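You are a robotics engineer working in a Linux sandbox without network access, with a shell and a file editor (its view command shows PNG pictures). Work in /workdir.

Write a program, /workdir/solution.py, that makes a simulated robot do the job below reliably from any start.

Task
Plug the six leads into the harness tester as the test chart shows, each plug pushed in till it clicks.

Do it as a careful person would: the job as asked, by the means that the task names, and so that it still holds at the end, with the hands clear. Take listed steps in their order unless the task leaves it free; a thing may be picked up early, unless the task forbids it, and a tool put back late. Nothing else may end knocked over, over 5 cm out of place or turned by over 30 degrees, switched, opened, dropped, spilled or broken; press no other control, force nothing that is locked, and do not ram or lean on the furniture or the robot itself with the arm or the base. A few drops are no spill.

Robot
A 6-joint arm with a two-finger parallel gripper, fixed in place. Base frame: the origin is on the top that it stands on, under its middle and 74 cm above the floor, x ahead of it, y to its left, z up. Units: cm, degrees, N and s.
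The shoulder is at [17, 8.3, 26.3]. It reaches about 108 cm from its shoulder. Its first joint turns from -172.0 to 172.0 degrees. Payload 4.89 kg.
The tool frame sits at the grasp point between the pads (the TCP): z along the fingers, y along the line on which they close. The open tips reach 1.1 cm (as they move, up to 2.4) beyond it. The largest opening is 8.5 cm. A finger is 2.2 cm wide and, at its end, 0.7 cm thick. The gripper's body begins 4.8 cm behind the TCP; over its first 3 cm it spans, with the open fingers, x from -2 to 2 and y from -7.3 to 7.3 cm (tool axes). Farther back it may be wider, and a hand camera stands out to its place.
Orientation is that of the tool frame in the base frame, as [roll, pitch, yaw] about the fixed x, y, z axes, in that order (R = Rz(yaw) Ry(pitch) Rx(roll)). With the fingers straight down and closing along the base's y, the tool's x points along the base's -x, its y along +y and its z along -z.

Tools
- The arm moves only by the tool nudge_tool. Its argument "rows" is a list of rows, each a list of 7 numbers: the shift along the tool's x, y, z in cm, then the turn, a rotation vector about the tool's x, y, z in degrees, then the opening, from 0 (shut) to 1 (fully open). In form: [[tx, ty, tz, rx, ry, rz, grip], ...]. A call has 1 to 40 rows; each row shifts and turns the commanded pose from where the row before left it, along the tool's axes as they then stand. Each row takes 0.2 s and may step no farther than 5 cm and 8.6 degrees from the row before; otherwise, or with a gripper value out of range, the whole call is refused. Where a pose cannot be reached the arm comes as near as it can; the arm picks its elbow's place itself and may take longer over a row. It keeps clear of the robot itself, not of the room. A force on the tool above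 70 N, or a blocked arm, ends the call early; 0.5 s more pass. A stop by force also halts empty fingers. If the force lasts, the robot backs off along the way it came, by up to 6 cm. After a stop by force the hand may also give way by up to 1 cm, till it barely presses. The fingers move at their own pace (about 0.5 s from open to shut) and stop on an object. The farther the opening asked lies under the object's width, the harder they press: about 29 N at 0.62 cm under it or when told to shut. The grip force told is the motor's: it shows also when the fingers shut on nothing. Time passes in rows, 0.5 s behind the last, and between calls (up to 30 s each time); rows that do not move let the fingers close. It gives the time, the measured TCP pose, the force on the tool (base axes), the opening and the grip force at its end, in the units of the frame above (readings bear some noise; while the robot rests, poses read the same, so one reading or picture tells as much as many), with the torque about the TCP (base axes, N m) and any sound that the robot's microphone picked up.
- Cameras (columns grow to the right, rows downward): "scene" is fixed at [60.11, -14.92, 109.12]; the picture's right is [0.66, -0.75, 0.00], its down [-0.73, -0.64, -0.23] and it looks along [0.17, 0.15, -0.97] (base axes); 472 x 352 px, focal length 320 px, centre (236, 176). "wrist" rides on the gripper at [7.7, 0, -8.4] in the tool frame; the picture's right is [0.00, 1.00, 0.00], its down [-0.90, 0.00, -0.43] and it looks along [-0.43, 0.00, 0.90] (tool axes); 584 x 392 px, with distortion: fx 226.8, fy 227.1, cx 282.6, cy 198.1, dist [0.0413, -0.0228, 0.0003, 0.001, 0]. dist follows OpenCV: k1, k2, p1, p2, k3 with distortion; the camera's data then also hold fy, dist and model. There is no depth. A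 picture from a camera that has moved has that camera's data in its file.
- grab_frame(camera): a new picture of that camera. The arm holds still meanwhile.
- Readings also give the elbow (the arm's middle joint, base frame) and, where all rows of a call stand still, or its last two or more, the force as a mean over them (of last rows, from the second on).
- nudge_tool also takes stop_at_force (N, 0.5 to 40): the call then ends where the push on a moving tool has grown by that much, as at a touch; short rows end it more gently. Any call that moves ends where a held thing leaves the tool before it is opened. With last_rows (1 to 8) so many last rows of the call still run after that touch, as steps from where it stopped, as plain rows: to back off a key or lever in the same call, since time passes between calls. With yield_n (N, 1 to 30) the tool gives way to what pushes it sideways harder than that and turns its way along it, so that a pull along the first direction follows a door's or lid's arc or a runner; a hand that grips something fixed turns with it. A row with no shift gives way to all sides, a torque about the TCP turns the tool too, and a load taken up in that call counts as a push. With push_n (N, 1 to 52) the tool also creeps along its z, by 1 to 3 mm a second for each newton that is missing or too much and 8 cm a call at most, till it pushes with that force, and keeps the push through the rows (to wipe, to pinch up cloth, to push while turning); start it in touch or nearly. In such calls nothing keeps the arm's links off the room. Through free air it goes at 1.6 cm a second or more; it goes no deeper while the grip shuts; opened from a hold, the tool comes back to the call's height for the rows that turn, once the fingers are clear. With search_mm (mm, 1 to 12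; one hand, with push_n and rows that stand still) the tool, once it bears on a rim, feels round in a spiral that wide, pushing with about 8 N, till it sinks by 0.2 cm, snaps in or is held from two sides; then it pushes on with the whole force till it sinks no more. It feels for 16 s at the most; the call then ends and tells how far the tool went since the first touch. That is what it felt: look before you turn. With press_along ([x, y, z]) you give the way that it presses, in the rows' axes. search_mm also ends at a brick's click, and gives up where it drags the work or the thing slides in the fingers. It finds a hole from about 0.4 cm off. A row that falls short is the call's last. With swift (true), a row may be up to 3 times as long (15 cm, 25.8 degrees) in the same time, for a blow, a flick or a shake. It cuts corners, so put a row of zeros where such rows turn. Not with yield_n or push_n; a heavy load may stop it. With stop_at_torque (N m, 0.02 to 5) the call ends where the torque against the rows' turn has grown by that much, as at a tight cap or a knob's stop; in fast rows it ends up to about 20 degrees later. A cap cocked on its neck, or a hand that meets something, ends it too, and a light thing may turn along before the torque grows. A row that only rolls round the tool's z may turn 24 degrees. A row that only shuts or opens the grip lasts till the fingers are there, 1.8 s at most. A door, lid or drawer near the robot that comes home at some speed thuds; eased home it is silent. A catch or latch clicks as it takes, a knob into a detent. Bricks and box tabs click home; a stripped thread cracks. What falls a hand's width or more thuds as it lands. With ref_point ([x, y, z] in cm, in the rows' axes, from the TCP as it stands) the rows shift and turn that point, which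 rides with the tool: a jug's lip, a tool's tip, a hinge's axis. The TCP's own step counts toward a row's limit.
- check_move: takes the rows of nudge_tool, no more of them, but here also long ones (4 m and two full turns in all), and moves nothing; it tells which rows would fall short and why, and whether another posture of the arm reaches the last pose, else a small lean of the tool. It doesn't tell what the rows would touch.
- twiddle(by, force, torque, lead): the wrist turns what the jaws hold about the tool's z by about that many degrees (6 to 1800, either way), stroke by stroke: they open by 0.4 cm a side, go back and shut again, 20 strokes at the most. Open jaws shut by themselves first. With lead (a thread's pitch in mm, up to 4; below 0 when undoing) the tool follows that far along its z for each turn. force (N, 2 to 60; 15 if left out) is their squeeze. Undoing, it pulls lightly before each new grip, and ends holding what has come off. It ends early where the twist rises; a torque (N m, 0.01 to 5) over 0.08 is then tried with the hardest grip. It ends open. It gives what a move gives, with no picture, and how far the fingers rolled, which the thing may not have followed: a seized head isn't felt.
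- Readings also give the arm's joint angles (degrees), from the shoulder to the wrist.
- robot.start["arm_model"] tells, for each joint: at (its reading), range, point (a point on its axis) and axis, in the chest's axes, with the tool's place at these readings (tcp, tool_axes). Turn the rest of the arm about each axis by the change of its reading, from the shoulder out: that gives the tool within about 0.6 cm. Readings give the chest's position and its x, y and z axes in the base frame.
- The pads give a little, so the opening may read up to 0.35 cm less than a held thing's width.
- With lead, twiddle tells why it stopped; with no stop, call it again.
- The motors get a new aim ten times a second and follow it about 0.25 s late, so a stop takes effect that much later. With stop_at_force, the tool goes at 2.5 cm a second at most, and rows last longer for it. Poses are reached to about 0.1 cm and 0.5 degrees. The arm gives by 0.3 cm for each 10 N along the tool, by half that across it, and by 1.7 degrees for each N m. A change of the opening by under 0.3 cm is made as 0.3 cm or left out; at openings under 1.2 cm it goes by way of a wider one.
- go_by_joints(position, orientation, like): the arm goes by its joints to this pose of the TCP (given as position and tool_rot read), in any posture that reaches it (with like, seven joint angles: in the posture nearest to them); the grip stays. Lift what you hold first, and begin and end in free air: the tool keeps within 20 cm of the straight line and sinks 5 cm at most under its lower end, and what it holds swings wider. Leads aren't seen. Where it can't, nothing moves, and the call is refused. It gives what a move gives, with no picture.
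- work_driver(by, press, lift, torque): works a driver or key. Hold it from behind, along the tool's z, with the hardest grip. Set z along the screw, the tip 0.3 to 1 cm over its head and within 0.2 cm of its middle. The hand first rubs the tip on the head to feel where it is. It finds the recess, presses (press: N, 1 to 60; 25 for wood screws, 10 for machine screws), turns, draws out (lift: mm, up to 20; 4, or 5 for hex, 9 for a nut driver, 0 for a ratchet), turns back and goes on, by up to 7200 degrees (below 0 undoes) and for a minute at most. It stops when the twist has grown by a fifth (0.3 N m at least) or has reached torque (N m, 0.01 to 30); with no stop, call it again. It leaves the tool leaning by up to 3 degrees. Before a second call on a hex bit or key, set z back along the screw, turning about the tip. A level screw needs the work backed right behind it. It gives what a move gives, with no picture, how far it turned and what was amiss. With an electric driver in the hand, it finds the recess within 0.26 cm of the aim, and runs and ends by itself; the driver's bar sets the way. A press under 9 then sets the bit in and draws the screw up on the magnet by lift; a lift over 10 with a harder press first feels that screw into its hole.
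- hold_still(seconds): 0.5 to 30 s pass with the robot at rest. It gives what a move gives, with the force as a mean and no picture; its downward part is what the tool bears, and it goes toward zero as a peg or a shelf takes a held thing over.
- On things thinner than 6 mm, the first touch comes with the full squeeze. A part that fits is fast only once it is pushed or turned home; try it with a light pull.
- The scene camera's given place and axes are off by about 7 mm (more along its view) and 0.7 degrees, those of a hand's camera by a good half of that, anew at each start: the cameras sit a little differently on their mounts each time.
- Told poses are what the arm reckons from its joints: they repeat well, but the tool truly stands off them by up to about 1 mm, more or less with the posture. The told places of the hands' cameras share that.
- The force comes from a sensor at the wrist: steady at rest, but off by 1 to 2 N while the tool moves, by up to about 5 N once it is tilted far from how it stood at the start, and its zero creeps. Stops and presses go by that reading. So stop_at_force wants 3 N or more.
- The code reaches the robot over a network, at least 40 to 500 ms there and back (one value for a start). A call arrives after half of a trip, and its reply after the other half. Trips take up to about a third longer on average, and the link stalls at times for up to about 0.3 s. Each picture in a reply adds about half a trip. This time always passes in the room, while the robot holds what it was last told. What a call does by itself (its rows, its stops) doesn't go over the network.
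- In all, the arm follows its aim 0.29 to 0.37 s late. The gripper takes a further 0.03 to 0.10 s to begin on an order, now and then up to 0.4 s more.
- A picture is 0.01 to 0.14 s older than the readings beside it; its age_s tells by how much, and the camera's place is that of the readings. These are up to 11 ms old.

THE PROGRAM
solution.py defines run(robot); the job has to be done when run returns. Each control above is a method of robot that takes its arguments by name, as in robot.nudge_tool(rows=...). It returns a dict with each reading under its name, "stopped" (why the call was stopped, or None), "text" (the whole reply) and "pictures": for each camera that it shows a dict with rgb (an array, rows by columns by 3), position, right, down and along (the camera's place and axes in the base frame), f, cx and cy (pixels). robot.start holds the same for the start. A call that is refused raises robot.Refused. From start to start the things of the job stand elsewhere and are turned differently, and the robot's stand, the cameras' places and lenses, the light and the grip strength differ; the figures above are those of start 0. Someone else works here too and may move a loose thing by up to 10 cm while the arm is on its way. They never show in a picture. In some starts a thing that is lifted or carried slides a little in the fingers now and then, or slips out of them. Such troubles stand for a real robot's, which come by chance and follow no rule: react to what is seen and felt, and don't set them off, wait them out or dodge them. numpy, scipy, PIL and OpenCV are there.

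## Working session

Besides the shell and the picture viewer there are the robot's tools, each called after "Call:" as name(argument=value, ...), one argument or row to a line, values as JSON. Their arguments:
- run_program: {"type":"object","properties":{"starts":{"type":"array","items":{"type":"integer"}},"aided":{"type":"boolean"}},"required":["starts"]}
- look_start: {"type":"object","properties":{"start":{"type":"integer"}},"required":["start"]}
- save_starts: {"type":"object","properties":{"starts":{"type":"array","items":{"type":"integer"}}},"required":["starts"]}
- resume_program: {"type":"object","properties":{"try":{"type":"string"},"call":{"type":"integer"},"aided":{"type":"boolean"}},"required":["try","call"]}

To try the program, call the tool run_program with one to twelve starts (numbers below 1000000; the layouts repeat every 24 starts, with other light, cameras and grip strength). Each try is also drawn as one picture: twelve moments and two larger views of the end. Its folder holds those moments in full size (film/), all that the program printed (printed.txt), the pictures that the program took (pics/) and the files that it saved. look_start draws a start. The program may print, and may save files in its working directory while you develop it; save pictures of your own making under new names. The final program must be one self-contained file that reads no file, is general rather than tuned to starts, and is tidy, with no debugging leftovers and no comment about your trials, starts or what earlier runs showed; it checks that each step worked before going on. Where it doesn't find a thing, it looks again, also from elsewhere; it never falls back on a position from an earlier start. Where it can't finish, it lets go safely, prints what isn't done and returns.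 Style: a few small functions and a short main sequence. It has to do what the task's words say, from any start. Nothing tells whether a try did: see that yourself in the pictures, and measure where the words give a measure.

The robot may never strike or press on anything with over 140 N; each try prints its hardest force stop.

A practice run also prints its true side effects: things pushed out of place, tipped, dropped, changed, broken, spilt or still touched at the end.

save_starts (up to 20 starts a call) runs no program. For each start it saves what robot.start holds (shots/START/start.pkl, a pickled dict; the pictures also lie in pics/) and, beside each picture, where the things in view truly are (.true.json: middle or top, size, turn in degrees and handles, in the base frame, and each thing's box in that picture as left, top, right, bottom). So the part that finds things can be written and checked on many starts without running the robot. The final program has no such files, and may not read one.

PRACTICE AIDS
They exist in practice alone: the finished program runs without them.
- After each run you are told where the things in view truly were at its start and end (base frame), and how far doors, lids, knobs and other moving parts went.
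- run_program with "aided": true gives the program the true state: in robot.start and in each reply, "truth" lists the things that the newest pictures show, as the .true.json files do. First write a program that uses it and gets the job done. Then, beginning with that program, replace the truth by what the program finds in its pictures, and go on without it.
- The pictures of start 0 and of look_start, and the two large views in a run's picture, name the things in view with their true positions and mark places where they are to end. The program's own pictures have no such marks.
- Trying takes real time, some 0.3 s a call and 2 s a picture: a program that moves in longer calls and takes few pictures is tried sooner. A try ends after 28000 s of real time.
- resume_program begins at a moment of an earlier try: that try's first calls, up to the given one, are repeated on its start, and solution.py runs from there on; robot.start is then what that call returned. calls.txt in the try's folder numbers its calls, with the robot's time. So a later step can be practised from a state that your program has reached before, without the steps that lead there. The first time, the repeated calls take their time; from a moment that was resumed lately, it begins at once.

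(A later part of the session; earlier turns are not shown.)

```bash
cd /workdir && cat p3_see.py p4_bench.py
```

```text
# ---------------------------------------------------------------- finding plugs

@dataclass
class Plug:
    """A plug's middle and its (heading, roll, pitch); at zero it lies flat, nose toward the tester."""
    colour: str
    place: np.ndarray
    angles: np.ndarray
    match: float = 0.0

    @property
    def axes(self):
        return turn("ZYX", self.angles)

    def points(self, local):
        return self.place + np.asarray(local) @ self.axes.T


def colour_masks(rgb, white):
    """Which pixels show the bench, a plug's pale nose, and each lead's colour."""
    rgb = cv2.GaussianBlur(np.float32(rgb * 200.0 / white), (0, 0), 0.6)
    hue, strength, value = np.moveaxis(cv2.cvtColor(rgb, cv2.COLOR_RGB2HSV), -1, 0)
    green = rgb[..., 1] - rgb[..., 0]
    teal = (hue > 120) & (hue < 192)
    green /= max(np.median(np.append(green[teal & (green > 25)], 55.0)), 35.0)
    vivid = (strength > 0.42) & (value > 28)
    return {"bench": teal & (green > 0.4) & (strength > 0.27),
            "nose": (strength < 0.27) & (value > 100),
            "white": (strength < 0.25) & (value > 68),
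            "black": (green <= 0.4) & (value < 100) & (strength * value < 30) & (green > -0.25),
            "red": vivid & ((hue > 330) | (hue < 15)), "orange": vivid & (hue >= 15) & (hue < 37),
            "yellow": vivid & (hue >= 37) & (hue < 85), "blue": vivid & (hue > 198) & (hue < 250) & (strength * value > 30)}


def own_hand(pictures, white):
    """The pixels that the open hand covers: low in the picture, and never the bench."""
    free = np.any([colour_masks(p["rgb"], white)["bench"] for p in pictures], axis=0)
    free[:len(free) // 2] = True
    hand = cv2.morphologyEx(np.uint8(~free), cv2.MORPH_OPEN, np.ones((5, 5)))
    return cv2.dilate(hand, np.ones((9, 9))) > 0


def cover(pixels, grid, bloom=0.0):
    """How far each point of a grid lies inside the hull of some pixels, from 0 to 1."""
    hull = pixels[cv2.convexHull(np.float32(pixels), returnPoints=False)[:, 0]]
    normals = (np.roll(hull, -1, 0) - hull)[:, ::-1] * [1, -1]
    normals /= np.linalg.norm(normals, axis=1, keepdims=True) + 1e-9
    outside = (normals @ grid.T - (hull * normals).sum(1)[:, None]).max(0)
    return np.clip(0.5 + (bloom - outside) / 2, 0, 1)


class Sight:
    """A view sorted by colour. What the hand, the tester and seated plugs cover is left out."""

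    def __init__(self, view, white, hidden, seated=()):
        self.view = view
        pic = view.picture
        self.grid = np.stack(np.meshgrid(*map(np.arange, pic["rgb"].shape[1::-1])), -1).astype(float)
        lens = np.array([[pic["f"], 0, pic["cx"]], [0, pic["fy"], pic["cy"]], [0, 0, 1]])
        flat = cv2.undistortPoints(self.grid.reshape(-1, 1, 2), lens, np.array(pic["dist"])).reshape(self.grid.shape)
        rays = np.dstack([flat, np.ones(flat.shape[:2])]) @ view.axes.T
        front = view.place[1] - view.place[2] * rays[..., 1] / np.minimum(rays[..., 2], -1e-3)
        shown = ~hidden & (front > BENCH_FRONT) & (front < 20) & ((flat ** 2).sum(-1) < 2.2)
        boxes = [((-CASE_HALF - 0.4, -0.15, -1), (CASE_HALF + 0.4, 25, CASE_TOP + 0.3))]
        boxes += [(socket_place(name) - [1.2, 2.9, 1.1], socket_place(name) + [1.2, 0, 1.1]) for name in seated]
        for box in boxes:
            ends = [(np.array(corner) - view.place) / (rays + 1e-9) for corner in box]
            shown &= np.minimum(*ends).max(-1).clip(0) >= np.maximum(*ends).min(-1)
        masks = colour_masks(pic["rgb"], white)
        masks.update({f"about {colour}": cv2.dilate(np.uint8(masks[colour]), np.ones((5, 5))) > 0 for colour in CHART},
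                     shown=shown, clutter=~masks["bench"])
        self.masks = {name: cv2.GaussianBlur(np.float32(mask & shown), (0, 0), 0.7) for name, mask in masks.items()}

    def shows(self, name, points):
        """How much of a mask lies in line with each point."""
        pixels = self.view.pixels(points)
        return map_coordinates(self.masks[name], [pixels[..., 1], pixels[..., 0]], order=1)


class Patch:
    """The pixels of a sight around a plug, to compare poses of that plug with."""

    def __init__(self, sight, plug):
        self.view = view = sight.view
        middle = view.pixels(plug.place)
        half = 3.2 * view.picture["f"] / max((plug.place - view.place) @ view.axes[:, 2], 4.0)
        (left, top), (right, bottom) = np.maximum([middle - half, middle + half], 0).astype(int)
        step = 1 + int(half > 45)
        window = np.s_[top:bottom:step, left:right:step]
        self.grid = sight.grid[window].reshape(-1, 2)
        self.body, self.nose, bench, shown = (sight.masks[name][window].ravel()
                                              for name in (plug.colour, "nose", "bench", "shown"))
        self.weight = np.maximum(np.minimum(self.body + self.nose + bench, 1), 0.25) * (shown > 0.9)
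        self.pale = plug.colour == "white"

    def draw(self, plug, bloom):
        """How much the plug's body and its nose would cover each pixel."""
        body, boot, nose = (cover(self.view.pixels(plug.points(part)), self.grid, bloom) for part in (BODY, BOOT, NOSE))
        body = np.maximum(body, boot)
        if self.pale:
            return np.maximum(body, nose), self.nose
        if (self.view.place - plug.place) @ plug.axes[:, 1] > NOSE[0, 1]:
            return body * (1 - nose), nose
        return body, nose * (1 - body)

    def misses(self, plug, bloom):
        body, nose = self.draw(plug, bloom)
        return np.r_[self.weight * (body - self.body), 0.7 * self.weight * (nose - self.nose)]

    def match(self, plug, bloom):
        """About 0.9 where a plug lies just so, and under 0.5 where none does."""
        body, nose = self.draw(plug, bloom)
        near = cover(self.view.pixels(plug.points(corners(((-1.3, 1.3), (-2.2, 2.7), (-0.8, 0.8))))), self.grid)
        wrong = near * (abs(body - self.body) + 1.5 * np.maximum(nose - self.nose, 0))
        return (self.weight * (body - wrong)).sum() / max(body.sum(), 30.0)


def fit_plug(sights, plug, free=("across", "along", "heading")):
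    """Fit the named coordinates of a plug, and the pictures' bloom, to its outline in the sights."""
    patches = [Patch(sight, plug) for sight in sights]
    names = ("across", "along", "up", "heading", "roll", "pitch")
    spread = np.diag([1, 1, 1, 30, 30, 30.0])[[names.index(name) for name in free]]

    def moved(change):
        shift, swing = np.split(change[1:] @ spread, 2)
        return Plug(plug.colour, plug.points(shift), wrap(plug.angles + swing)), np.tanh(3 * change[0]) * ("up" in free)

    def misses(change):
        return np.concatenate([patch.misses(*moved(change)) for patch in patches] + [3 * change])

    fitted, bloom = moved(least_squares(misses, np.zeros(len(free) + 1), xtol=3e-3, ftol=2e-4, max_nfev=20).x)
    fitted.match = np.mean([patch.match(fitted, bloom) for patch in patches])
    return fitted


@functools.lru_cache
def plug_stencils(heading):
    """Weights for a lead's colour and for pale pixels that add up to 1 over a plug lying with this heading."""
    grid = np.stack(np.meshgrid(*[np.arange(-24, 25) * CELL] * 2), -1) @ turn("z", heading)[:2, :2]
    x, y = abs(grid[..., 0]), grid[..., 1]
    body, nose = (x < 0.95) & (y > -1.2) & (y < 1.4), (x < 0.7) & (y > 1.5) & (y < 2.25)
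    boot = (x < 0.3) & (y > -3.2) & (y < -1.2)
    bare = ((x > 0.6) & (x < 1.2) & (y > -2.8) & (y < -1.7)) | ((x < 0.7) & (y > 2.7) & (y < 3.3))
    own = 0.55 * body / body.sum() + 0.2 * boot / boot.sum() - 0.3 * bare / bare.sum()
    return np.float32(own), np.float32(0.25 * nose / nose.sum())


def guess_plugs(sight, colour, near, span):
    """Rough poses of up to four plugs within some span of a place."""
    xs, ys = np.array(near)[:2, None] + np.arange(-span - 3.6, span + 3.6, CELL)
    own = sight.view.flatten(sight.masks[colour], xs, ys, 1.2)
    rows, columns = np.nonzero(cv2.GaussianBlur(own, (0, 0), 0.6 / CELL)[24:-24, 24:-24] > 0.5)
    if not len(rows):
        return []
    xs, ys = xs[columns.min():columns.max() + 49], ys[rows.min():rows.max() + 49]
    flats = [sight.view.flatten(sight.masks[name], xs, ys, 1.2) for name in (colour, "nose")]
    headings = np.arange(-180, 180, 15)
    scores = np.array([sum(cv2.matchTemplate(flat, stencil, cv2.TM_CCORR)
                           for flat, stencil in zip(flats, plug_stencils(heading))) for heading in headings])
    heading, y, x = np.meshgrid(headings, ys[24:-24], xs[24:-24], indexing="ij")
    guesses = []
    while len(guesses) < 4 and scores.max() > 0.5:
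        at = np.unravel_index(scores.argmax(), scores.shape)
        guesses.append(Plug(colour, np.array([x[at], y[at], LYING_Z]), np.array([heading[at], 0.0, 0.0]), scores[at]))
        apart = np.hypot(x[0] - x[at], y[0] - y[at])
        scores[(apart < 1.4) & (abs(wrap(headings - heading[at])) < 100)[:, None, None]] = 0
        if guesses[-1].match > 0.85 and colour != "white":
            scores[:, apart < 1.4] = 0
    return guesses


def find_plugs(sight, colour):
    """The plugs of one colour that a sight shows on the bench."""
    guesses = guess_plugs(sight, colour, sight.view.place, 30.0)
    return distinct([fit_plug([sight], guess) for guess in guesses if abs(guess.place[0]) < BENCH_HALF])


def measure_plug(sights, plug):
    """A plug from close sights: lying flat, or raised and leaning where that fits clearly better."""
    guesses = [(guess, sight.view.place) for sight in sights for guess in guess_plugs(sight, plug.colour, plug.place, 2.2)]
    flats = distinct([fit_plug(sights, guess) for guess in [plug] + [guess for guess, _ in guesses]])
    flats = sorted(flats, key=lambda flat: np.linalg.norm(flat.place - plug.place) - 3 * flat.match)[:1]
    if not flats or flats[0].match < 0.6:
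        patches = [Patch(sight, plug) for sight in sights]
        lifted = [Plug(plug.colour, guess.place + rise * (eye - guess.place) / (eye[2] - LYING_Z), guess.angles)
                  for guess, eye in guesses for rise in np.arange(0, 4.1, 0.5)]
        start = max(lifted + flats, key=lambda guess: sum(patch.match(guess, 0) for patch in patches), default=plug)
    else:
        start = flats[0]
    leaning = fit_plug(sights, start, ("across", "along", "up", "heading", "roll", "pitch"))
    leaning.angles[1] *= abs(leaning.angles[1]) > 15
    leaning.place[2] = max(leaning.place[2] - 0.1, LYING_Z)
    is_raised = leaning.place[2] > LYING_Z + 0.3 or leaning.angles[1] != 0 or not -4.5 < leaning.angles[2] < 9
    return leaning if not flats or is_raised and leaning.match > flats[0].match + 0.02 else flats[0]


def distinct(plugs):
    """The best of some finds that are not the same plug, the clearest first."""
    kept = []
    for plug in sorted(plugs, key=lambda plug: -plug.match):
        if plug.match > 0.4 and all(np.linalg.norm(plug.place - other.place) > 1.6 for other in kept):
            kept.append(plug)
    return kept


def socket_gap(sights, socket):
    """How far the rear edge of the plug in a socket lies behind that of a seated one, or None where it is empty."""
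    gaps = np.arange(-0.85, 0.86, 0.03)
    top = [[(x, SEATED_Y + BODY[0, 1] - gap, 0.8) for x in np.linspace(-1.3, 1.3, 27)] for gap in gaps]
    seen = np.min([sight.shows(COLOUR_OF[socket], socket_place(socket) + top) for sight in sights], axis=0).mean(1)
    body = seen[:15].mean()
    return gaps[15:][np.argmax(np.r_[seen[15:-1], 0] < 0.7 * body)] if body > 0.4 else None


def trace_cable(sights, plug, length):
    """Points a centimetre apart on the cable behind a plug, each with its heading and how well it shows."""
    point = np.array([*plug.points([0, -2.2, 0])[:2], CABLE_Z])
    heading, bend, trail = plug.angles[0] + 180, 0.0, []
    for _ in range(length):
        bends = np.arange(-40.0, 41.0, 4.0)
        ways = np.radians(heading + bends[:, None] * np.linspace(1, 1.4, 8))
        ahead = point + np.cumsum(0.25 * np.stack([-np.sin(ways), np.cos(ways), 0 * ways], -1), axis=1)
        seen = sum(s.shows(plug.colour, ahead) + 0.3 * s.shows("clutter", ahead) for s in sights)
        seen /= 1.3 * np.maximum(sum(s.shows("shown", ahead) for s in sights), 1)
        best = np.argmax(gaussian_filter1d(seen.mean(1), 1.5) - 0.002 * abs(bends - 0.6 * bend))
        point, bend = ahead[best, 3], bends[best]
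        heading += bend
        trail.append((point, heading, seen[best, 2:5].mean()))
        if len(trail) > 4 and max(step[2] for step in trail[-5:]) < 0.35:
            break
    while trail and trail[-1][2] < 0.6:
        trail.pop()
    return trail


def clutter(sights, points, but=None):
    """The share of the points at which something may be, other than the lead of one colour."""
    bare = np.max([s.shows("bench", points) + (s.shows(f"about {but}", points) if but else 0) for s in sights], axis=0)
    return np.mean(np.max([s.shows("clutter", points) for s in sights], axis=0) * np.clip(1 - bare, 0, 1))


def course(sights, plug):
    """Close points along a plug and the near half of its cable."""
    line = [plug.points([0, y, 0]) for y in (1.2, -1.0)] + [point for point, _, _ in trace_cable(sights, plug, 20)]
    return np.concatenate([np.linspace(*pair, 10) for pair in zip(line, line[1:])])


def is_upper(sights, at, lines):
    """Whether the first of two crossing lines of points keeps its colour better than the second."""
    view = max(sights, key=lambda s: s.shows("shown", at[None])[0] / np.linalg.norm(at - s.view.place)).view
    image, usual, close = np.float32(view.picture["rgb"]), [], []
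    for line in lines:
        pixels, apart = np.float32(view.pixels(line)), np.linalg.norm(line - at, axis=1)
        tones = cv2.remap(image, pixels[None], None, cv2.INTER_LINEAR)[0]
        usual.append(np.median(tones[apart < 2.5], axis=0))
        close.append(tones[apart < 0.7] - usual[-1])
    return (close[0] @ (usual[1] - usual[0])).max() < (close[1] @ (usual[0] - usual[1])).max()


def crossings(sights, found):
    """The colours (upper, lower) at all crossings of the leads that some plugs belong to."""
    courses = [(plug.colour, course(sights, plug)) for plugs in found.values() for plug in plugs]
    pairs = set()
    for (one, line), (other, other_line) in itertools.combinations(courses, 2):
        apart = np.linalg.norm(line[:, None, :2] - other_line[:, :2], axis=2).min(1)
        while one != other and apart.min() < 0.12:
            at = line[apart.argmin()]
            pairs.add((one, other) if is_upper(sights, at, (line, other_line)) else (other, one))
            apart[np.linalg.norm(line - at, axis=1) < 1.5] = np.inf
    return pairs


def other_leads(sights, points, plug):
    """The share of the points at which all sights show the same lead, other than a plug's own; its nose does not count."""
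    nose = np.max([cover(s.view.pixels(plug.points(NOSE)), s.view.pixels(points), 2.0) for s in sights], axis=0)
    shows = [np.min([s.shows(other, points) for s in sights], axis=0) * (1 - nose * (other == "white"))
             for other in CHART if other != plug.colour]
    return np.max(shows, axis=0).mean()


def is_straddled(sight, plug):
    """Whether another lead runs along over a plug's rear. Shadows there come out black, so black has to run all along."""
    top = plug.points(lattice(((-0.8, 0.8), (-1.0, 0.6), (0.8, 0.8)), (17, 5, 1))).reshape(17, 5, 3)
    shares = {other: (sight.shows(other, top) * (1 - sight.shows(plug.colour, top))).mean(0) for other in CHART}
    return any(shares[other][:5 if other == "black" else 2].min() > 0.1 for other in CHART if other != plug.colour)


@functools.lru_cache
def cable_stencil(heading):
    """Weights for a lead's colour that add up to 1 over a piece of cable with this heading."""
    x, y = np.moveaxis(abs(np.stack(np.meshgrid(*[np.arange(-10, 11) * CELL] * 2), -1) @ turn("z", heading)[:2, :2]), -1, 0)
    line, flanks = (x < 0.16) & (y < 1.2), (x > 0.55) & (x < 0.85) & (y < 1.2)
    return np.float32(line / line.sum() - flanks / flanks.sum())


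def cable_pieces(sights, colour):
    """Points about a centimetre apart at which the sights agree on a lead's cable, each with the cable's heading."""
    xs, ys = np.arange(-BENCH_HALF, BENCH_HALF, CELL), np.arange(BENCH_FRONT, 3, CELL)
    finds = []
    for z in np.arange(CABLE_Z, SOCKET_Z, 0.7):
        own, shown = (sum(s.view.flatten(s.masks[name], xs, ys, z) for s in sights) for name in (colour, "shown"))
        for heading in range(0, 180, 12):
            scores = cv2.filter2D(own / np.maximum(shown, 2), -1, cable_stencil(heading)) - 0.03 * z
            finds += [(scores[row, column], xs[column], ys[row], z, heading) for row, column in np.argwhere(scores > 0.55)]
    finds, pieces = np.array(sorted(finds)).reshape(-1, 5), []
    while len(finds):
        pieces.append((finds[-1, 1:4], finds[-1, 4]))
        finds = finds[np.linalg.norm(finds[:, 1:3] - finds[-1, 1:3], axis=1) > 0.9]
    return pieces
# ---------------------------------------------------------------- getting about and looking

def lattice(box, counts):
    return np.array(list(itertools.product(*(np.linspace(*side, count) for side, count in zip(box, counts)))))


def both_sides(points):
    return np.vstack([points, points * [1, -1, 1]])


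def raised(pose, height):
    return pose[0] + height * UP, pose[1]


def slack(colour, place):
    """How much cable is to spare when a lead runs from one of its sockets by way of some place to the other."""
    return CABLE_LENGTH - sum(np.linalg.norm(place - socket_place(name) + [0, 4, 0]) for name in CHART[colour])


@functools.lru_cache
def hand_points(opening):
    """Points that fill the fingers, their links, the gripper's body and the camera, in the tool frame."""
    gap = opening / 2
    tip = TIP - 1.3 * (opening / FULL_OPEN) ** 2.5
    boxes = (((-1.1, 1.1), (gap, gap + 0.75), (0.5, tip)), ((-1.1, 1.1), (gap, gap + 1.3), (-2.7, 0.5)),
             ((-1.9, 1.9), (0, min(gap + 3.2, 7.3)), (-4.8, -2.7)), ((-2, 2), (0, min(gap + 4.8, 7.3)), (-7.8, -4.8)),
             ((-4, 4), (0, 6), (-22, -7.8)), ((4, 10.2), (0, 2.5), (-12, -6.5)))
    return both_sides(np.vstack([lattice(box, (3, 4, 4)) for box in boxes]))


class Bench:
    """The work place: what is plugged in, where the hand may go, and what the camera finds."""

    def __init__(self, arm):
        self.arm = arm
        self.seated = set()
        self.last_seen = {}
        self.loose = {}
        self.mirages = []
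        self.landings = []
        self.chance = np.random.default_rng(0)
        self.hub = {name: arm.reply[reading] for name, reading in
                    (("position", "position"), ("orientation", "tool_rot"), ("like", "joint angles"))}

    def open_sockets(self, colour):
        return [name for name in CHART[colour] if name not in self.seated]

    def loops_around(self, place):
        """The finished leads that hang around a place or close by it."""
        return [colour for colour in CHART if not self.open_sockets(colour) and slack(colour, place) > -2.5]

    def strains(self, start, end):
        """Whether a move would draw taut a finished lead that hangs around its start."""
        return any(slack(colour, end) < min(slack(colour, start) - 0.3, 1.0) for colour in self.loops_around(start))

    def would_loop(self, plug, place):
        """Whether moving a plug to some place takes it up to or across its lead's other plug."""
        sides = [(np.array([plug.place, place]) - other.place) @ other.axes[:, 0] for other in self.loose.get(plug.colour, ())
                 if 1.6 < np.linalg.norm(other.place - plug.place) < 14]
        return any(after * np.sign(before) < min(abs(before), 3.5) for before, after in sides)

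    def is_free(self, place, angles, opening, ignore_seated=False):
        """Whether the hand reaches this pose, clear of the robot, the bench, the tester, its chart and seated plugs."""
        points = place + hand_points(opening) @ hand_axes(angles).T
        if not self.arm.in_reach(place, angles) or np.hypot(*self.arm.from_shoulder(points).T[:2]).min() < BASE_ROOM:
            return False
        boxes = [((-CASE_HALF - 0.6, -0.4, 0), (CASE_HALF + 0.6, 25, CASE_TOP + 0.6)), ((-18, 8, 0), (18, 25, 60))]
        boxes += [(socket_place(name) - [half, length, half], socket_place(name) + [half, 0, half])
                  for name in self.seated for half, length in ((1.15, 2.8), (0.55, 5.0)) if not ignore_seated]
        return points[:, 2].min() > 0 and not any(((points > low) & (points < high)).all(1).any() for low, high in boxes)

    def is_open_way(self, path, opening, ignore_seated=False):
        """Whether the hand is free all along a path of poses."""
        return all(self.is_free(*pose, opening, ignore_seated) for pose in in_steps(path, 2.0, 10.0)[1:])

    def can_take(self, grasp, ignore_seated=False):
        way = grasp.way_in()
        return self.is_free(*way[0], grasp.opening) and self.is_open_way(way, grasp.opening, ignore_seated)

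    def times_tried(self, grasp):
        """How often the fingertips have come down in vain about where and how they would for this grasp."""
        tips, across = grasp.landing()
        return sum(np.linalg.norm(tips - old[0]) < 1.2 and abs(across @ old[1]) > 0.985 for old in self.landings)

    def travel(self, goal, opening):
        """Bring the empty hand to a pose above everything on the bench."""
        arm, start = self.arm, self.arm.pose()
        arm.opening = opening
        for between in ([], [HUB], [raised(start, 8), HUB], [raised(start, 8), HUB, raised(goal, 8)]):
            if self.is_open_way([start, *between, goal], opening):
                return arm.move(*between, goal)
        raise Trouble("there is no way to a pose")

    def go_home(self):
        """Bring the hand back to the hub; from an awkward posture, by the joints."""
        try:
            self.travel(HUB, FULL_OPEN)
        except Trouble:
            self.arm.shift(8 * UP, force=15)
            self.arm.reply = self.arm.call("go_by_joints", **self.hub)

    def look_from(self, camera, at_sockets=False):
        """A sight straight down from this camera place, or from the nearest one that the arm reaches."""
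        inward = np.array([-camera[0], -18 - camera[1], 0]) / max(np.hypot(camera[0], 18 + camera[1]), 1)
        for step in range(0, 30, 2):
            for angles in ((0, 0, 25), (0, -15, 25), (0, 15, 25), (0, 0, 40)):
                pose = camera + step * inward - hand_axes(angles) @ CAMERA, angles
                if self.is_free(*pose, FULL_OPEN):
                    self.travel(pose, FULL_OPEN)
                    return Sight(self.arm.look(), self.arm.white, self.arm.hand, () if at_sockets else self.seated)
        raise Trouble("there is no place to look from")

    def loose_plugs(self, colour, finds):
        """The likeliest of some finds, as many as the lead has loose plugs, and noted for the next search."""
        def belief(plug):
            return plug.match - 0.15 * sum(np.linalg.norm(plug.place - place) < 2 for place in self.mirages)

        plugs = self.loose[colour] = sorted(distinct(finds), key=belief, reverse=True)[:len(self.open_sockets(colour))]
        if plugs:
            self.last_seen[colour] = np.mean([plug.place for plug in plugs], axis=0)
        return plugs, len(plugs) == len(self.open_sockets(colour)) and belief(plugs[-1]) > 0.68

    def find(self, colour):
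        """The loose plugs of one colour; looks from place to place till it is sure of all of them or has been to all."""
        near, finds = self.last_seen.get(colour, HUB[0]), []
        first = (near[0], min(near[1] - 3, -8), 27)
        for camera in [first] + sorted(SURVEY, key=lambda camera: abs(camera[0] - first[0])):
            finds += find_plugs(self.look_from(np.array(camera, float)), colour)
            plugs, sure = self.loose_plugs(colour, finds)
            if sure:
                break
        return plugs

    def survey(self, colours):
        """The loose plugs that a sweep along the bench shows, by colour, and its sights."""
        side = 1 if self.arm.pose()[0][0] < 0 else -1
        sights = [self.look_from(np.array(camera, float)) for camera in sorted(SURVEY[:5])[::side]]
        return {colour: self.loose_plugs(colour, sum((find_plugs(sight, colour) for sight in sights), []))[0]
                for colour in colours}, sights

    def inspect(self, rough):
        """Measure a plug from both of its sides; gives the plug and the two sights."""
        across = turn("z", rough.angles[0])[:, 0]
        above = np.array([rough.place[0], min(rough.place[1] - 2, -4.5 - 6.5 * abs(across[1])), 20.0])
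        sights = [self.look_from(above + side * 6.5 * across) for side in (1, -1)]
        plug = measure_plug(sights, rough)
        if plug.match < 0.6:
            self.mirages.append(rough.place)
        if plug.match < 0.35:
            raise Trouble(f"the {plug.colour} plug is no longer there")
        return plug, sights

    def look_behind(self, plug):
        """Two wide sights of the bench behind a plug and toward the front."""
        behind = plug.points([0, -8, 0])
        middle = np.array([0.85 * behind[0], (behind[1] - 20) / 2, 26.0])
        return [self.look_from(middle + [side, 0, 0]) for side in (-5, 5)]

    def look_at_sockets(self, names):
        """By socket, how far the plug that sticks in it stands out from its seat; empty ones are left out."""
        sights, gaps = {}, {}
        for name in sorted(names, key=lambda name: socket_place(name)[0]):
            stations = sorted(sorted((-28, -18, -9, 0, 9, 18, 28), key=lambda x: abs(x - socket_place(name)[0]))[:2])
            for x in stations:
                sights[x] = sights.get(x) or self.look_from(np.array([x, -2.5, 19.0]), at_sockets=True)
            gap = socket_gap([sights[x] for x in stations], name)
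            log("socket", name, gap and round(gap, 2), truth_near(self, Plug(COLOUR_OF[name], socket_place(name) + [0, SEATED_Y, 0], np.zeros(3))))
            if gap is not None:
                gaps[name] = gap
        return gaps
```

```bash
cd /workdir && sed -n 1,400p p5_handle.py
```

```text
# ---------------------------------------------------------------- gripping

@dataclass
class Grasp:
    """A pose of the hand, its opening and the plug that it takes. A run-up along the plug clears what lies on it."""
    place: np.ndarray
    angles: np.ndarray
    opening: float
    plug: Plug
    run_up: float = 0.0
    cost: float = 0.0
    is_direct: bool = True
    widths: tuple = (0.9, 2.5)

    @property
    def pose(self):
        return self.place, self.angles

    def way_in(self):
        entry = self.place + self.run_up * turn("z", self.plug.angles[0])[:, 1]
        along = hand_axes(self.angles)[:, 2]
        return [(entry + height * along / along[2], self.angles) for height in (APPROACH, 4.0, 0.0)] + [self.pose]

    def landing(self):
        """Where the fingertips come down, and the line on which they close."""
        axes = hand_axes(self.angles)
        return self.way_in()[2][0] + TIP * axes[:, 2], axes[:, 1]

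    def lands_on(self, plug):
        """Whether a finger would come down on some other plug."""
        tips = both_sides(lattice(((-1.3, 1.3), (self.opening / 2, self.opening / 2 + 1), (0.8, TIP)), (10, 4, 3)))
        local = (self.way_in()[2][0] + tips @ hand_axes(self.angles).T - plug.place) @ plug.axes
        return ((local > [-1.1, -1.4, -2]) & (local < [1.1, 2.3, 1])).all(1).any()

    def nose_room(self):
        """How far the plug's nose stands out before the fingertips."""
        tips = self.place + corners(((-PAD_HALF, PAD_HALF), (0,), (TIP,))) @ hand_axes(self.angles).T
        return ((self.plug.points(NOSE_TIP) - tips) @ self.plug.axes[:, 1]).min()

    def carrying(self, nose, angles=(0, 0, 0)):
        """The hand's pose that has the plug's nose at this place, and the plug at these angles."""
        change = turn("ZYX", angles) @ self.plug.axes.T
        heading = self.angles[0] + wrap(angles[0] - self.plug.angles[0])
        return (nose + change @ (self.place - self.plug.points(NOSE_TIP)),
                hand_angles(change @ hand_axes(self.angles), heading))

    def carried(self, place, angles):
        """The plug, when the hand is at this pose."""
        change = hand_axes(angles) @ hand_axes(self.angles).T
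        return Plug(self.plug.colour, place + change @ (self.plug.place - self.place),
                    Rotation.from_matrix(change @ self.plug.axes).as_euler("ZYX", degrees=True))

    def either_way(self):
        """This grasp and, for a hand that stands steep enough, the same with the fingers swapped and the camera behind."""
        return [self] + [replace(self, angles=self.angles * [1, -1, -1] + [half_turn, 0, 0], cost=self.cost + 0.3)
                         for half_turn in (180, -180) if self.angles[2] < 25]

    def finger_clutter(self, sights, inner, place):
        """How much lies at the tips, beside the fingers (from some way off the middle) and between them, at a place."""
        axes, sides = hand_axes(self.angles).T, (inner, self.opening / 2 + 0.85)
        outside = [both_sides(lattice(((-1.3, 1.3), sides, depths), (9, 4, 5))) for depths in ((1.2, TIP - 0.1), (-2.4, 0.6))]
        between = lattice(((-1.2, 1.2), (-0.36 * self.opening, 0.36 * self.opening), (-2.4, 1.0)), (8, 9, 9))
        return np.array([*(clutter(sights, place + points @ axes) for points in outside),
                         other_leads(sights, place + between @ axes, self.plug)])


def twisted(plug, skew, roll):
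    """A plug as it will lie between fingers that are turned and rolled by so much against it."""
    return replace(plug, place=plug.place + abs(roll) / 50 * UP, angles=plug.angles + [skew, roll, 0])


def plug_grasp(plug, tilt, twist=(0, 0), front=0.85, lift=0.2, run_up=0.0):
    """Fingers on both sides of a plug, their front edge so far before its middle and their tips so high."""
    plug = twisted(plug, *twist)
    axes = hand_axes((0, 0, tilt))
    tips = corners(((-PAD_HALF, PAD_HALF), (0,), (TIP,))) @ axes.T
    place = [0, front - tips[:, 1].max(), lift - LYING_Z - tips[:, 2].min()]
    opening = 2.75 + 0.04 * abs(twist[0]) + 0.025 * abs(twist[1])
    return Grasp(plug.points(place), hand_angles(plug.axes @ axes, plug.angles[0]), opening, plug, run_up)


def seat_angles(arm, grasp, socket, roll=0):
    """The angles of a held plug at which the arm reaches a socket: square, or at the end of its reach a little askew."""
    deep = socket_place(socket) + [0, 0.6, 0]
    leans = (np.array([side * askew, side * askew / 10 + roll, 0]) for askew in np.arange(0, 6.5, 0.1) for side in (-1, 1))
    return next((angles for angles in leans if arm.in_reach(*grasp.carrying(deep, angles), margin=0.15)), None)


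def tilt_costs(arm, plug, socket):
    """The tilts of the hand that get a plug into a socket, each with a cost that is nothing for the squarest."""
    leans = {tilt: seat_angles(arm, plug_grasp(plug, tilt), socket) for tilt in TILTS}
    askew = {tilt: abs(lean[0]) for tilt, lean in leans.items() if lean is not None}
    if not askew:
        raise Trouble(f"{socket} is out of reach")
    best = min(askew, key=askew.get)
    return {tilt: 0.004 * abs(tilt - best) + 0.4 * (askew[tilt] - askew[best]) for tilt in askew}


def ways_to_socket(bench, grasp, socket):
    """Paths that lift a plug and bring it before its socket; a first plug spreads its lead along the bench's front."""
    mouth, lean = socket_place(socket), seat_angles(bench.arm, grasp, socket)
    nose = grasp.plug.points(NOSE_TIP)
    lanes = (-14, -10, -5) if len(bench.open_sockets(grasp.plug.colour)) == 2 else (-7, -4)
    if bench.loops_around(grasp.plug.place):
        lanes = sorted({max(lane, min(nose[1], -3.5)) for lane in lanes})
    lifted = raised(grasp.pose, CARRY_Z - grasp.plug.place[2])
    clear = lifted[0] - [0, max(nose[1] + 3.0, 0), 0], lifted[1]
    for lane in lanes if lean is not None else ():
        for inward in (1, 4):
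            way = [lifted, clear, grasp.carrying(np.array([mouth[0] - inward * np.sign(mouth[0]), lane, CARRY_Z]), lean),
                   grasp.carrying(mouth + [0.12 * lean[0], -3.2, 1.2], lean)]
            if bench.is_open_way([grasp.pose] + way, 2.0, ignore_seated=True):
                yield way
                break


def grasp_risk(bench, grasp, sights):
    """The risk that the fingers miss or meet something; a run-up may also sweep a lead against the nose or draw it taut."""
    plug, inner = grasp.plug, grasp.opening / 2 - 0.12
    risk = grasp.finger_clutter(sights, inner, grasp.way_in()[2][0]) @ [3, 5, 25]
    risk += 0.3 * bench.times_tried(grasp) + 6 * max(0.62 - plug.match, 0)
    if grasp.run_up:
        risk += 0.15 + 0.03 * max(grasp.run_up, 0) + grasp.finger_clutter(sights, inner, grasp.place) @ [0.4, 1.5, 0]
    if grasp.run_up > 3:
        ahead = plug.points(lattice(((-0.6, 0.6), (2.3, 4.8), (-0.5, 0.2)), (4, 14, 2)))
        risk += 3 * other_leads(sights, ahead, plug) + bench.strains(grasp.landing()[0], plug.points([0, -1.5, 0]))
    return risk


def plan_grasp(bench, plug, sights, socket):
    """The best grasp of a loose plug, or None. One that does not reach the socket serves to lay the plug elsewhere."""
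    options, costs = [], tilt_costs(bench.arm, plug, socket)
    for tilt, twist, (front, lift), run_up in itertools.product(TILTS, TWISTS, HOLDS, (0, -2.3, 2, 4, 6)):
        if run_up and (any(twist) or front < 0.5):
            continue
        grasp = replace(plug_grasp(plug, tilt, twist, front, lift, run_up), is_direct=tilt in costs and not twist[1])
        grasp.cost = (costs.get(tilt, 0.7) + 0.018 * abs(twist[0]) + 0.05 * abs(twist[1]) + 0.1 * (0.85 - front)
                      + 0.15 * (lift - 0.2) + grasp_risk(bench, grasp, sights))
        options += grasp.either_way()
    return next((grasp for grasp in sorted(options, key=lambda grasp: grasp.cost)
                 if bench.can_take(grasp) and (not grasp.is_direct or any(ways_to_socket(bench, grasp, socket)))), None)


def pace(bench, place):
    """The step and the force limit for a move to or from a place: gentler among finished leads."""
    return {"step": 0.2, "force": 4.5} if bench.loops_around(place) else {"step": 0.5, "force": 6}


def take(bench, grasp, opening=0.0):
    """Come down on a grasp and shut the fingers; gives the width of what they hold."""
    arm = bench.arm
    over, near, entry, _ = grasp.way_in()
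    bench.landings.append(grasp.landing())
    bench.travel(over, grasp.opening)
    arm.move(near)
    if not arm.move(entry, step=0.5, force=6):
        if arm.pose()[0][2] > entry[0][2] + 0.4:
            raise Trouble("the fingers came down on something")
        arm.shift(0.12 * UP)
    if grasp.run_up and not arm.shift(grasp.place - entry[0], **pace(bench, entry[0])):
        back_out(bench, grasp)
        raise Trouble("the fingers ran into something")
    return arm.grip(opening)


def back_out(bench, grasp):
    """Open the fingers and undo a run-up, so that a lead that it swept along lies slack again."""
    bench.arm.grip(grasp.opening)
    bench.arm.move(grasp.way_in()[2], step=0.4, force=8)


def let_go(bench):
    """Open the fingers a little and draw them out, up and away from the tester."""
    arm = bench.arm
    if arm.opening <= 1:
        arm.grip(max(arm.reply["grip_width"] + 0.9, 1.6))
    place, angles = arm.pose()
    if place[2] < SAFE_Z:
        along = hand_axes(angles)[:, 2]
        out = place + 2.5 * along / along[2], angles
        ways = [out, raised(out, max(SAFE_Z + 1 - out[0][2], 1))], [raised((place, angles), SAFE_Z + 1 - place[2])]
        arm.move(*ways[not arm.in_reach(*ways[0][-1])], step=1.0, force=15)


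# ---------------------------------------------------------------- moving a plug to a better spot

def hides(colour, plug):
    """How much a lead, once it hangs between its sockets, is in the way of a loose plug."""
    left, right = (socket_place(name)[0] for name in CHART[colour])
    x = np.linspace(left, right, 41)
    y = -4 - 0.43 * np.sqrt(CABLE_LENGTH ** 2 - (right - left) ** 2) * (1 - abs(np.linspace(-1, 1, 41)) ** 1.5)
    near = np.clip(1.6 - np.hypot(x - plug.place[0], y - plug.place[1]).min() / 3.5, 0, 1)
    inside = left < plug.place[0] < right and plug.place[1] > np.interp(plug.place[0], x, y)
    beneath = np.clip([2 - abs(plug.place[0] - x[[0, -1]]).min() / 2.7, 2.25 + plug.place[1] / 4], 0, 1).prod()
    return max(near, 0.5 * inside, 3 * beneath)


def free_spots(bench, plug, sights, socket):
    """Poses to which a plug can be swung on its cable, with room to be gripped there; the best come first."""
    anchors = [socket_place(name) + [0, -4, 0] for name in CHART[plug.colour] if name in bench.seated]
    room = lattice(((-2.8, 2.8), (-4.5, 2.5), (-0.5, 1.7)), (12, 15, 2))
    spots = []
    for across, along in itertools.product(np.arange(-15.0, 16.0, 2.5), np.arange(-20.0, 11.0, 2.5)):
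        place = (plug.place + turn("z", plug.angles[0]) @ [across, along, 0]) * [1, 1, 0] + LYING_Z * UP
        spot = Plug(plug.colour, place, np.array([wrap(plug.angles[0] - np.degrees(np.arctan(across / 14))), 0, 0]))
        slack = all(np.linalg.norm(place - anchor) < CABLE_LENGTH - 4 for anchor in anchors)
        if slack and -27 < place[1] < -7 and abs(place[0]) < 38 and np.hypot(across, along) > 3:
            points = spot.points(room)
            unseen = 1 - np.max([sight.shows("shown", points) for sight in sights], axis=0).mean()
            spots.append((6 * clutter(sights, points, plug.colour) + 0.7 * unseen + 0.015 * np.hypot(across, along)
                          + 0.004 * abs(spot.angles[0]) + 0.012 * abs(place[1] + 19) + bench.chance.uniform(0, 0.1)
                          + 0.8 * max(hides(colour, spot) for colour in CHART if colour != plug.colour)
                          + 2 * bench.would_loop(plug, place), spot))
    tilts = tilt_costs(bench.arm, plug, socket)
    return ((cost, spot) for cost, spot in sorted(spots, key=lambda option: option[0])
            if bench.can_take(plug_grasp(spot, min(tilts, key=tilts.get))))


def cable_grasps(bench, plug, sights):
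    """Pinches on a plug's cable; those close behind the plug, on this cable alone and with room come first."""
    flat = Plug(plug.colour, plug.place * [1, 1, 0] + LYING_Z * UP, plug.angles * [1, 0, 0])
    pieces = [(0.025 * abs(step - 1.5), point, heading)
              for step, (point, heading, seen) in enumerate(trace_cable(sights, plug, 18)) if seen > 0.6]
    pieces += [(0.3 + 0.025 * np.linalg.norm(point - plug.place), point, heading)
               for point, heading in cable_pieces(sights, plug.colour) if 3.5 < np.linalg.norm(point - plug.place) < 20]
    options = []
    for cost, point, heading in pieces:
        around = lattice(((-0.6, 0.6), (-1.5, 1.5), (0, 0.3)), (5, 11, 2)) @ turn("z", heading).T
        cost += 2 * clutter(sights, point + around, plug.colour)
        for side, skew, tilt in itertools.product((0, 180), (0, -25, 25), (5, 25, 45)):
            angles = np.array([wrap(heading + side + skew), 0.0, tilt])
            axes = hand_axes(angles)
            lowest = point + turn("z", angles[0]) @ [0, -PAD_HALF * (1 - tilt / 60), max(0.06 - point[2], -1.3)]
            grasp = Grasp(lowest - TIP * axes[:, 2] + PAD_HALF * axes[:, 0], angles, 1.6 + 0.03 * abs(skew), flat,
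                          widths=(0.12, 0.55))
            if bench.is_free(*grasp.pose, grasp.opening):
                grasp.cost = (cost + 0.003 * tilt + 0.005 * abs(skew) + 0.0005 * abs(angles[0]) + 0.3 * bench.times_tried(grasp)
                              + grasp.finger_clutter(sights, 0.5 + 0.02 * abs(skew), grasp.place) @ [4, 8, 15]
                              + bench.chance.uniform(0, 0.1))
                options.append(grasp)
    return (grasp for grasp in sorted(options, key=lambda grasp: grasp.cost) if bench.can_take(grasp))


def swept_clutter(grasp, path, sights):
    """How much lies in the way of the fingertips and of the plug, as the shut hand follows a path."""
    plug_points = lattice(((-0.9, 0.9), (-2.5, 2.2), (-0.2, 1.0)), (3, 6, 2))
    tip_points = lattice(((-1.1, 1.1), (-0.55 * grasp.opening, 0.55 * grasp.opening), (0, TIP)), (3, 3, 3))
    total = 0.0
    for start, end in zip([grasp.pose] + path, path):
        points = [np.vstack([grasp.carried(place, angles).points(plug_points), place + tip_points @ hand_axes(angles).T])
                  for place, angles in in_steps([start, end], 1.0, 90.0)[1:]]
        total += np.linalg.norm(end[0] - start[0]) * clutter(sights, np.vstack(points), grasp.plug.colour)
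    return total


def pull_paths(bench, grasp, plug, spot):
    """Paths, with their costs, that bring a plug to a spot: a near pinch lifts or steers it, a far one only draws it."""
    rod, move = (grasp.place - plug.place) * [1, 1, 0], (spot.place - plug.place) * [1, 1, 0]
    drawn = move @ rod / np.linalg.norm(rod)
    if np.linalg.norm(rod) < 8:
        end = grasp.carrying(spot.points(NOSE_TIP), spot.angles)
        costs = {0.7: 0.1 * max(-drawn, 0), 4.0: 2.0 * bench.strains(plug.place, spot.place)}
    else:
        end = grasp.place + move, grasp.angles
        costs = {0.7: 0.1 * (np.linalg.norm(move) - drawn) + 0.05 * max(8 - drawn, 0)}
    for lift, cost in costs.items() if end[0][1] > BENCH_FRONT + 1 else ():
        yield cost + bench.strains(grasp.place, end[0]), [raised(grasp.pose, lift), raised(end, lift), raised(end, 0.3)]


def cable_pulls(bench, plug, sights, socket):
    """Ways to bring a plug to a free spot by its cable: each a cost, a pinch and a path."""
    spots = list(itertools.islice(free_spots(bench, plug, sights, socket), 40))
    return [(grasp.cost + spot_cost + path_cost + 0.6 * swept_clutter(grasp, path[:2], sights), grasp, path)
            for grasp in itertools.islice(cable_grasps(bench, plug, sights), 6) for spot_cost, spot in spots
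            for path_cost, path in pull_paths(bench, grasp, plug, spot)]


def front_grasps(bench, plug, sights, crowd):
    """Grips on the front of a plug or on its nose alone that miss the other plugs of a crowd; the safest come first."""
    options = []
    for (skew, roll), run_up, (tilt, front, opening) in itertools.product(TWISTS, (0, 1.5), FRONT_HOLDS):
        grasp = plug_grasp(plug, tilt, (skew, roll), front, run_up=run_up)
        grasp.opening = opening + 0.015 * front * abs(skew) + 0.025 * abs(roll)
        if not any(grasp.lands_on(other) for other in crowd if other is not plug):
            grasp.cost = 0.008 * abs(skew) + 0.025 * abs(roll) + 0.1 * (front - 2) + grasp_risk(bench, grasp, sights)
            options += grasp.either_way()
    return filter(bench.can_take, sorted(options, key=lambda grasp: grasp.cost))


def nose_pulls(bench, plug, sights, crowd):
    """Ways to draw a plug out of a tangle by its front, best away from a crowd of plugs: each a cost, a grasp and a path."""
    room = lattice(((-2.2, 2.2), (-1.6, 2.6), (-0.5, 1.2)), (12, 10, 3))
    beside = sum((other.place - plug.place) @ plug.axes[:, 0] for other in crowd)
    for grasp in itertools.islice(front_grasps(bench, plug, sights, crowd), 3):
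        for across, along in ((0, 4), (0, 6), (-2.5, 4), (2.5, 4), (-4, 2), (4, 2), (-4, 6), (4, 6)):
            place = plug.place + turn("z", plug.angles[0]) @ [across, along, 0]
            spot = Plug(plug.colour, place, plug.angles - [5 * across, 0, 0])
            nose = spot.points(NOSE_TIP)
            end = grasp.carrying(nose, spot.angles)
            path = [raised(grasp.pose, 0.3), raised(end, 0.3), end]
            if BENCH_FRONT + 3 < nose[1] < -2:
                yield (grasp.cost + 6 * clutter(sights, spot.points(room), plug.colour) + 0.03 * across * np.clip(beside, -2, 2)
                       + 0.6 * swept_clutter(grasp, path[1:2], sights) + 2 * bench.strains(plug.place, nose)
                       + 0.4 * max(hides(colour, spot) for colour in CHART if colour != plug.colour), grasp, path)


def neighbours(bench, plug, sights):
    """The loose plugs that lie against a plug."""
    guesses = [guess for colour in CHART if bench.open_sockets(colour) for guess in guess_plugs(sights[0], colour, plug.place, 4.0)]
    others = distinct([fit_plug(sights, guess) for guess in distinct(guesses)])
    return [other for other in others if other.match > 0.55 and 1.6 < np.linalg.norm(other.place - plug.place) < 3.8]


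def plan_pull(bench, plug, sights, socket, budget):
    """The cheapest grasp and path that free a plug, or None. A plug that lies against it may be drawn away instead."""
    crowd = [plug] + neighbours(bench, plug, sights[:2])
    options = [(cost + 0.6 * (len(crowd) > 1), *way) for cost, *way in cable_pulls(bench, plug, sights, socket)]
    options += [way for drawn in crowd if drawn.match > 0.5 for way in nose_pulls(bench, drawn, sights, crowd)]
    for cost, grasp, path in sorted(options, key=lambda option: option[0]):
        if cost < budget and bench.is_open_way(path, grasp.opening):
            log("pull", grasp.plug.colour, "nose" * (grasp.widths[0] > 0.5), round(cost, 2), round(grasp.cost, 2), [o.colour for o in crowd[1:]], grasp.place.round(1), grasp.angles.round(), "lift", round(path[0][0][2] - grasp.place[2], 1), "by", (path[1][0] - path[0][0])[:2].round(1))
            return grasp, path
    return None


def pull_free(bench, plug, sights, socket, budget=np.inf):
    """Make room to grip an awkward plug; says whether a way was found that costs no more than some budget."""
    plan = plan_pull(bench, plug, sights + bench.look_behind(plug), socket, budget)
    if plan is None:
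        return False
    arm, (grasp, path) = bench.arm, plan
    width = take(bench, grasp)
    log("pinch", width)
    if not grasp.widths[0] < width < grasp.widths[1]:
        raise Trouble(f"the {grasp.plug.colour} lead was not gripped alone")
    if not arm.move(*path, step=0.4, force=4):
        log("pull stopped", feel(arm))
        back = (grasp.place - arm.pose()[0]) * [1, 1, 0]
        arm.shift(back * 3 / max(np.linalg.norm(back), 7.5), step=0.4, force=4)
        arm.shift((path[-1][0] - arm.pose()[0]) * UP, step=0.4, force=4)
    bench.last_seen[grasp.plug.colour] = grasp.carried(*arm.pose()).place
    let_go(bench)
    return True


def lay_down(bench, grasp, spots, roll=0):
    """Lay a held plug on the first of these spots that the hand gets to."""
    arm = bench.arm
    place, angles = arm.pose()
    if grasp.carried(place, angles).points(NOSE_TIP)[1] > -2.5 and place[2] > SOCKET_Z:
        arm.shift([0, -3, 0], step=0.5, force=25)
    for spot in spots:
        start = arm.pose()
        end = grasp.carrying(spot.points(NOSE_TIP) + (0.2 + abs(roll) / 30) * UP, spot.angles + [0, roll, 0])
        path = [raised(start, max(CARRY_Z - grasp.carried(*start).place[2], 0)), raised(end, CARRY_Z - spot.place[2]), end]
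        if arm.reply["grip_width"] > 1 and bench.is_open_way([start] + path, 2.0, ignore_seated=True):
            log("lay down", spot.place.round(1), spot.angles.round(), roll)
            if arm.move(*path[:2], **pace(bench, spot.place)):
                arm.move(end, step=0.5, force=5)
                bench.last_seen[spot.colour] = spot.place
                return
    if arm.reply["grip_width"] > 1 and grasp.carried(*arm.pose()).place[1] < -7:
        arm.shift((grasp.place - arm.pose()[0]) * UP, step=0.5, force=4)


# ---------------------------------------------------------------- plugging in

def check_hold(bench, grasp):
    """Look at a held plug; where its nose shows from the front, correct the grasp by how far it has slid and turned."""
    arm, colour = bench.arm, grasp.plug.colour
    if not 1.45 < arm.reply["grip_width"] < 2.5:
        raise Trouble(f"the {colour} plug is not between the fingers")
    view, plug = arm.look(), grasp.carried(*arm.pose())
    window = np.zeros(view.picture["rgb"].shape[:2], np.uint8)
    for box in (((-0.85, 0.85), (-2.6, 1.6), (0.6, 0.8)), ((-1.6, 1.6), (1.5, 3.4), (0.6, 0.8))):
        cv2.fillConvexPoly(window, cv2.convexHull(view.pixels(plug.points(corners(box))).round().astype(np.int32)), 1)
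    sight = Sight(view, arm.white, window == 0)
    if is_straddled(sight, plug):
        raise Trouble(f"another lead is between the fingers with the {colour} plug")
    if (view.place - plug.place) @ plug.axes[:, 1] < -5 or sight.shows("shown", plug.points(NOSE)).max() < 0.5:
        return grasp
    fitted = fit_plug([sight], plug)
    if fitted.match < 0.6:
        fitted = max(fitted, fit_plug([sight], replace(plug, place=plug.points([0, -1.2, 0]))), key=lambda fit: fit.match)
    slid, turned = (fitted.place - plug.place) @ plug.axes[:, 1], wrap(fitted.angles[0] - plug.angles[0])
    log("hold", arm.reply["grip_width"], "slid", round(slid, 2), "turned", round(turned, 1), round(fitted.match, 2), round(plug.angles[0]), truth_near(bench, plug))
    if fitted.match < 0.3 or not -1.7 < slid < 1.0 or abs(turned) > 15:
        raise Trouble(f"the {colour} plug is not in its place between the fingers")
    aside = (fitted.place - plug.place) @ view.axes[:, 0]
    if fitted.match > 0.7 and abs(aside) < 0.3 and abs(turned) < 3:
        arm.centre_camera(aside)
        log("aside", round(aside, 2), arm.mount[0].round(2))
    place = grasp.plug.points([-0.45 * np.radians(turned), slid, 0])
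    return replace(grasp, plug=Plug(colour, place, grasp.plug.angles + [turned, 0, 0]))


def press(bench, grasp, socket, lean):
    """Push a held plug at its socket, and rock it where it sticks; says whether it clicked, and how deep it went."""
    arm = bench.arm
    for pitch in (0, 6, -6):
```

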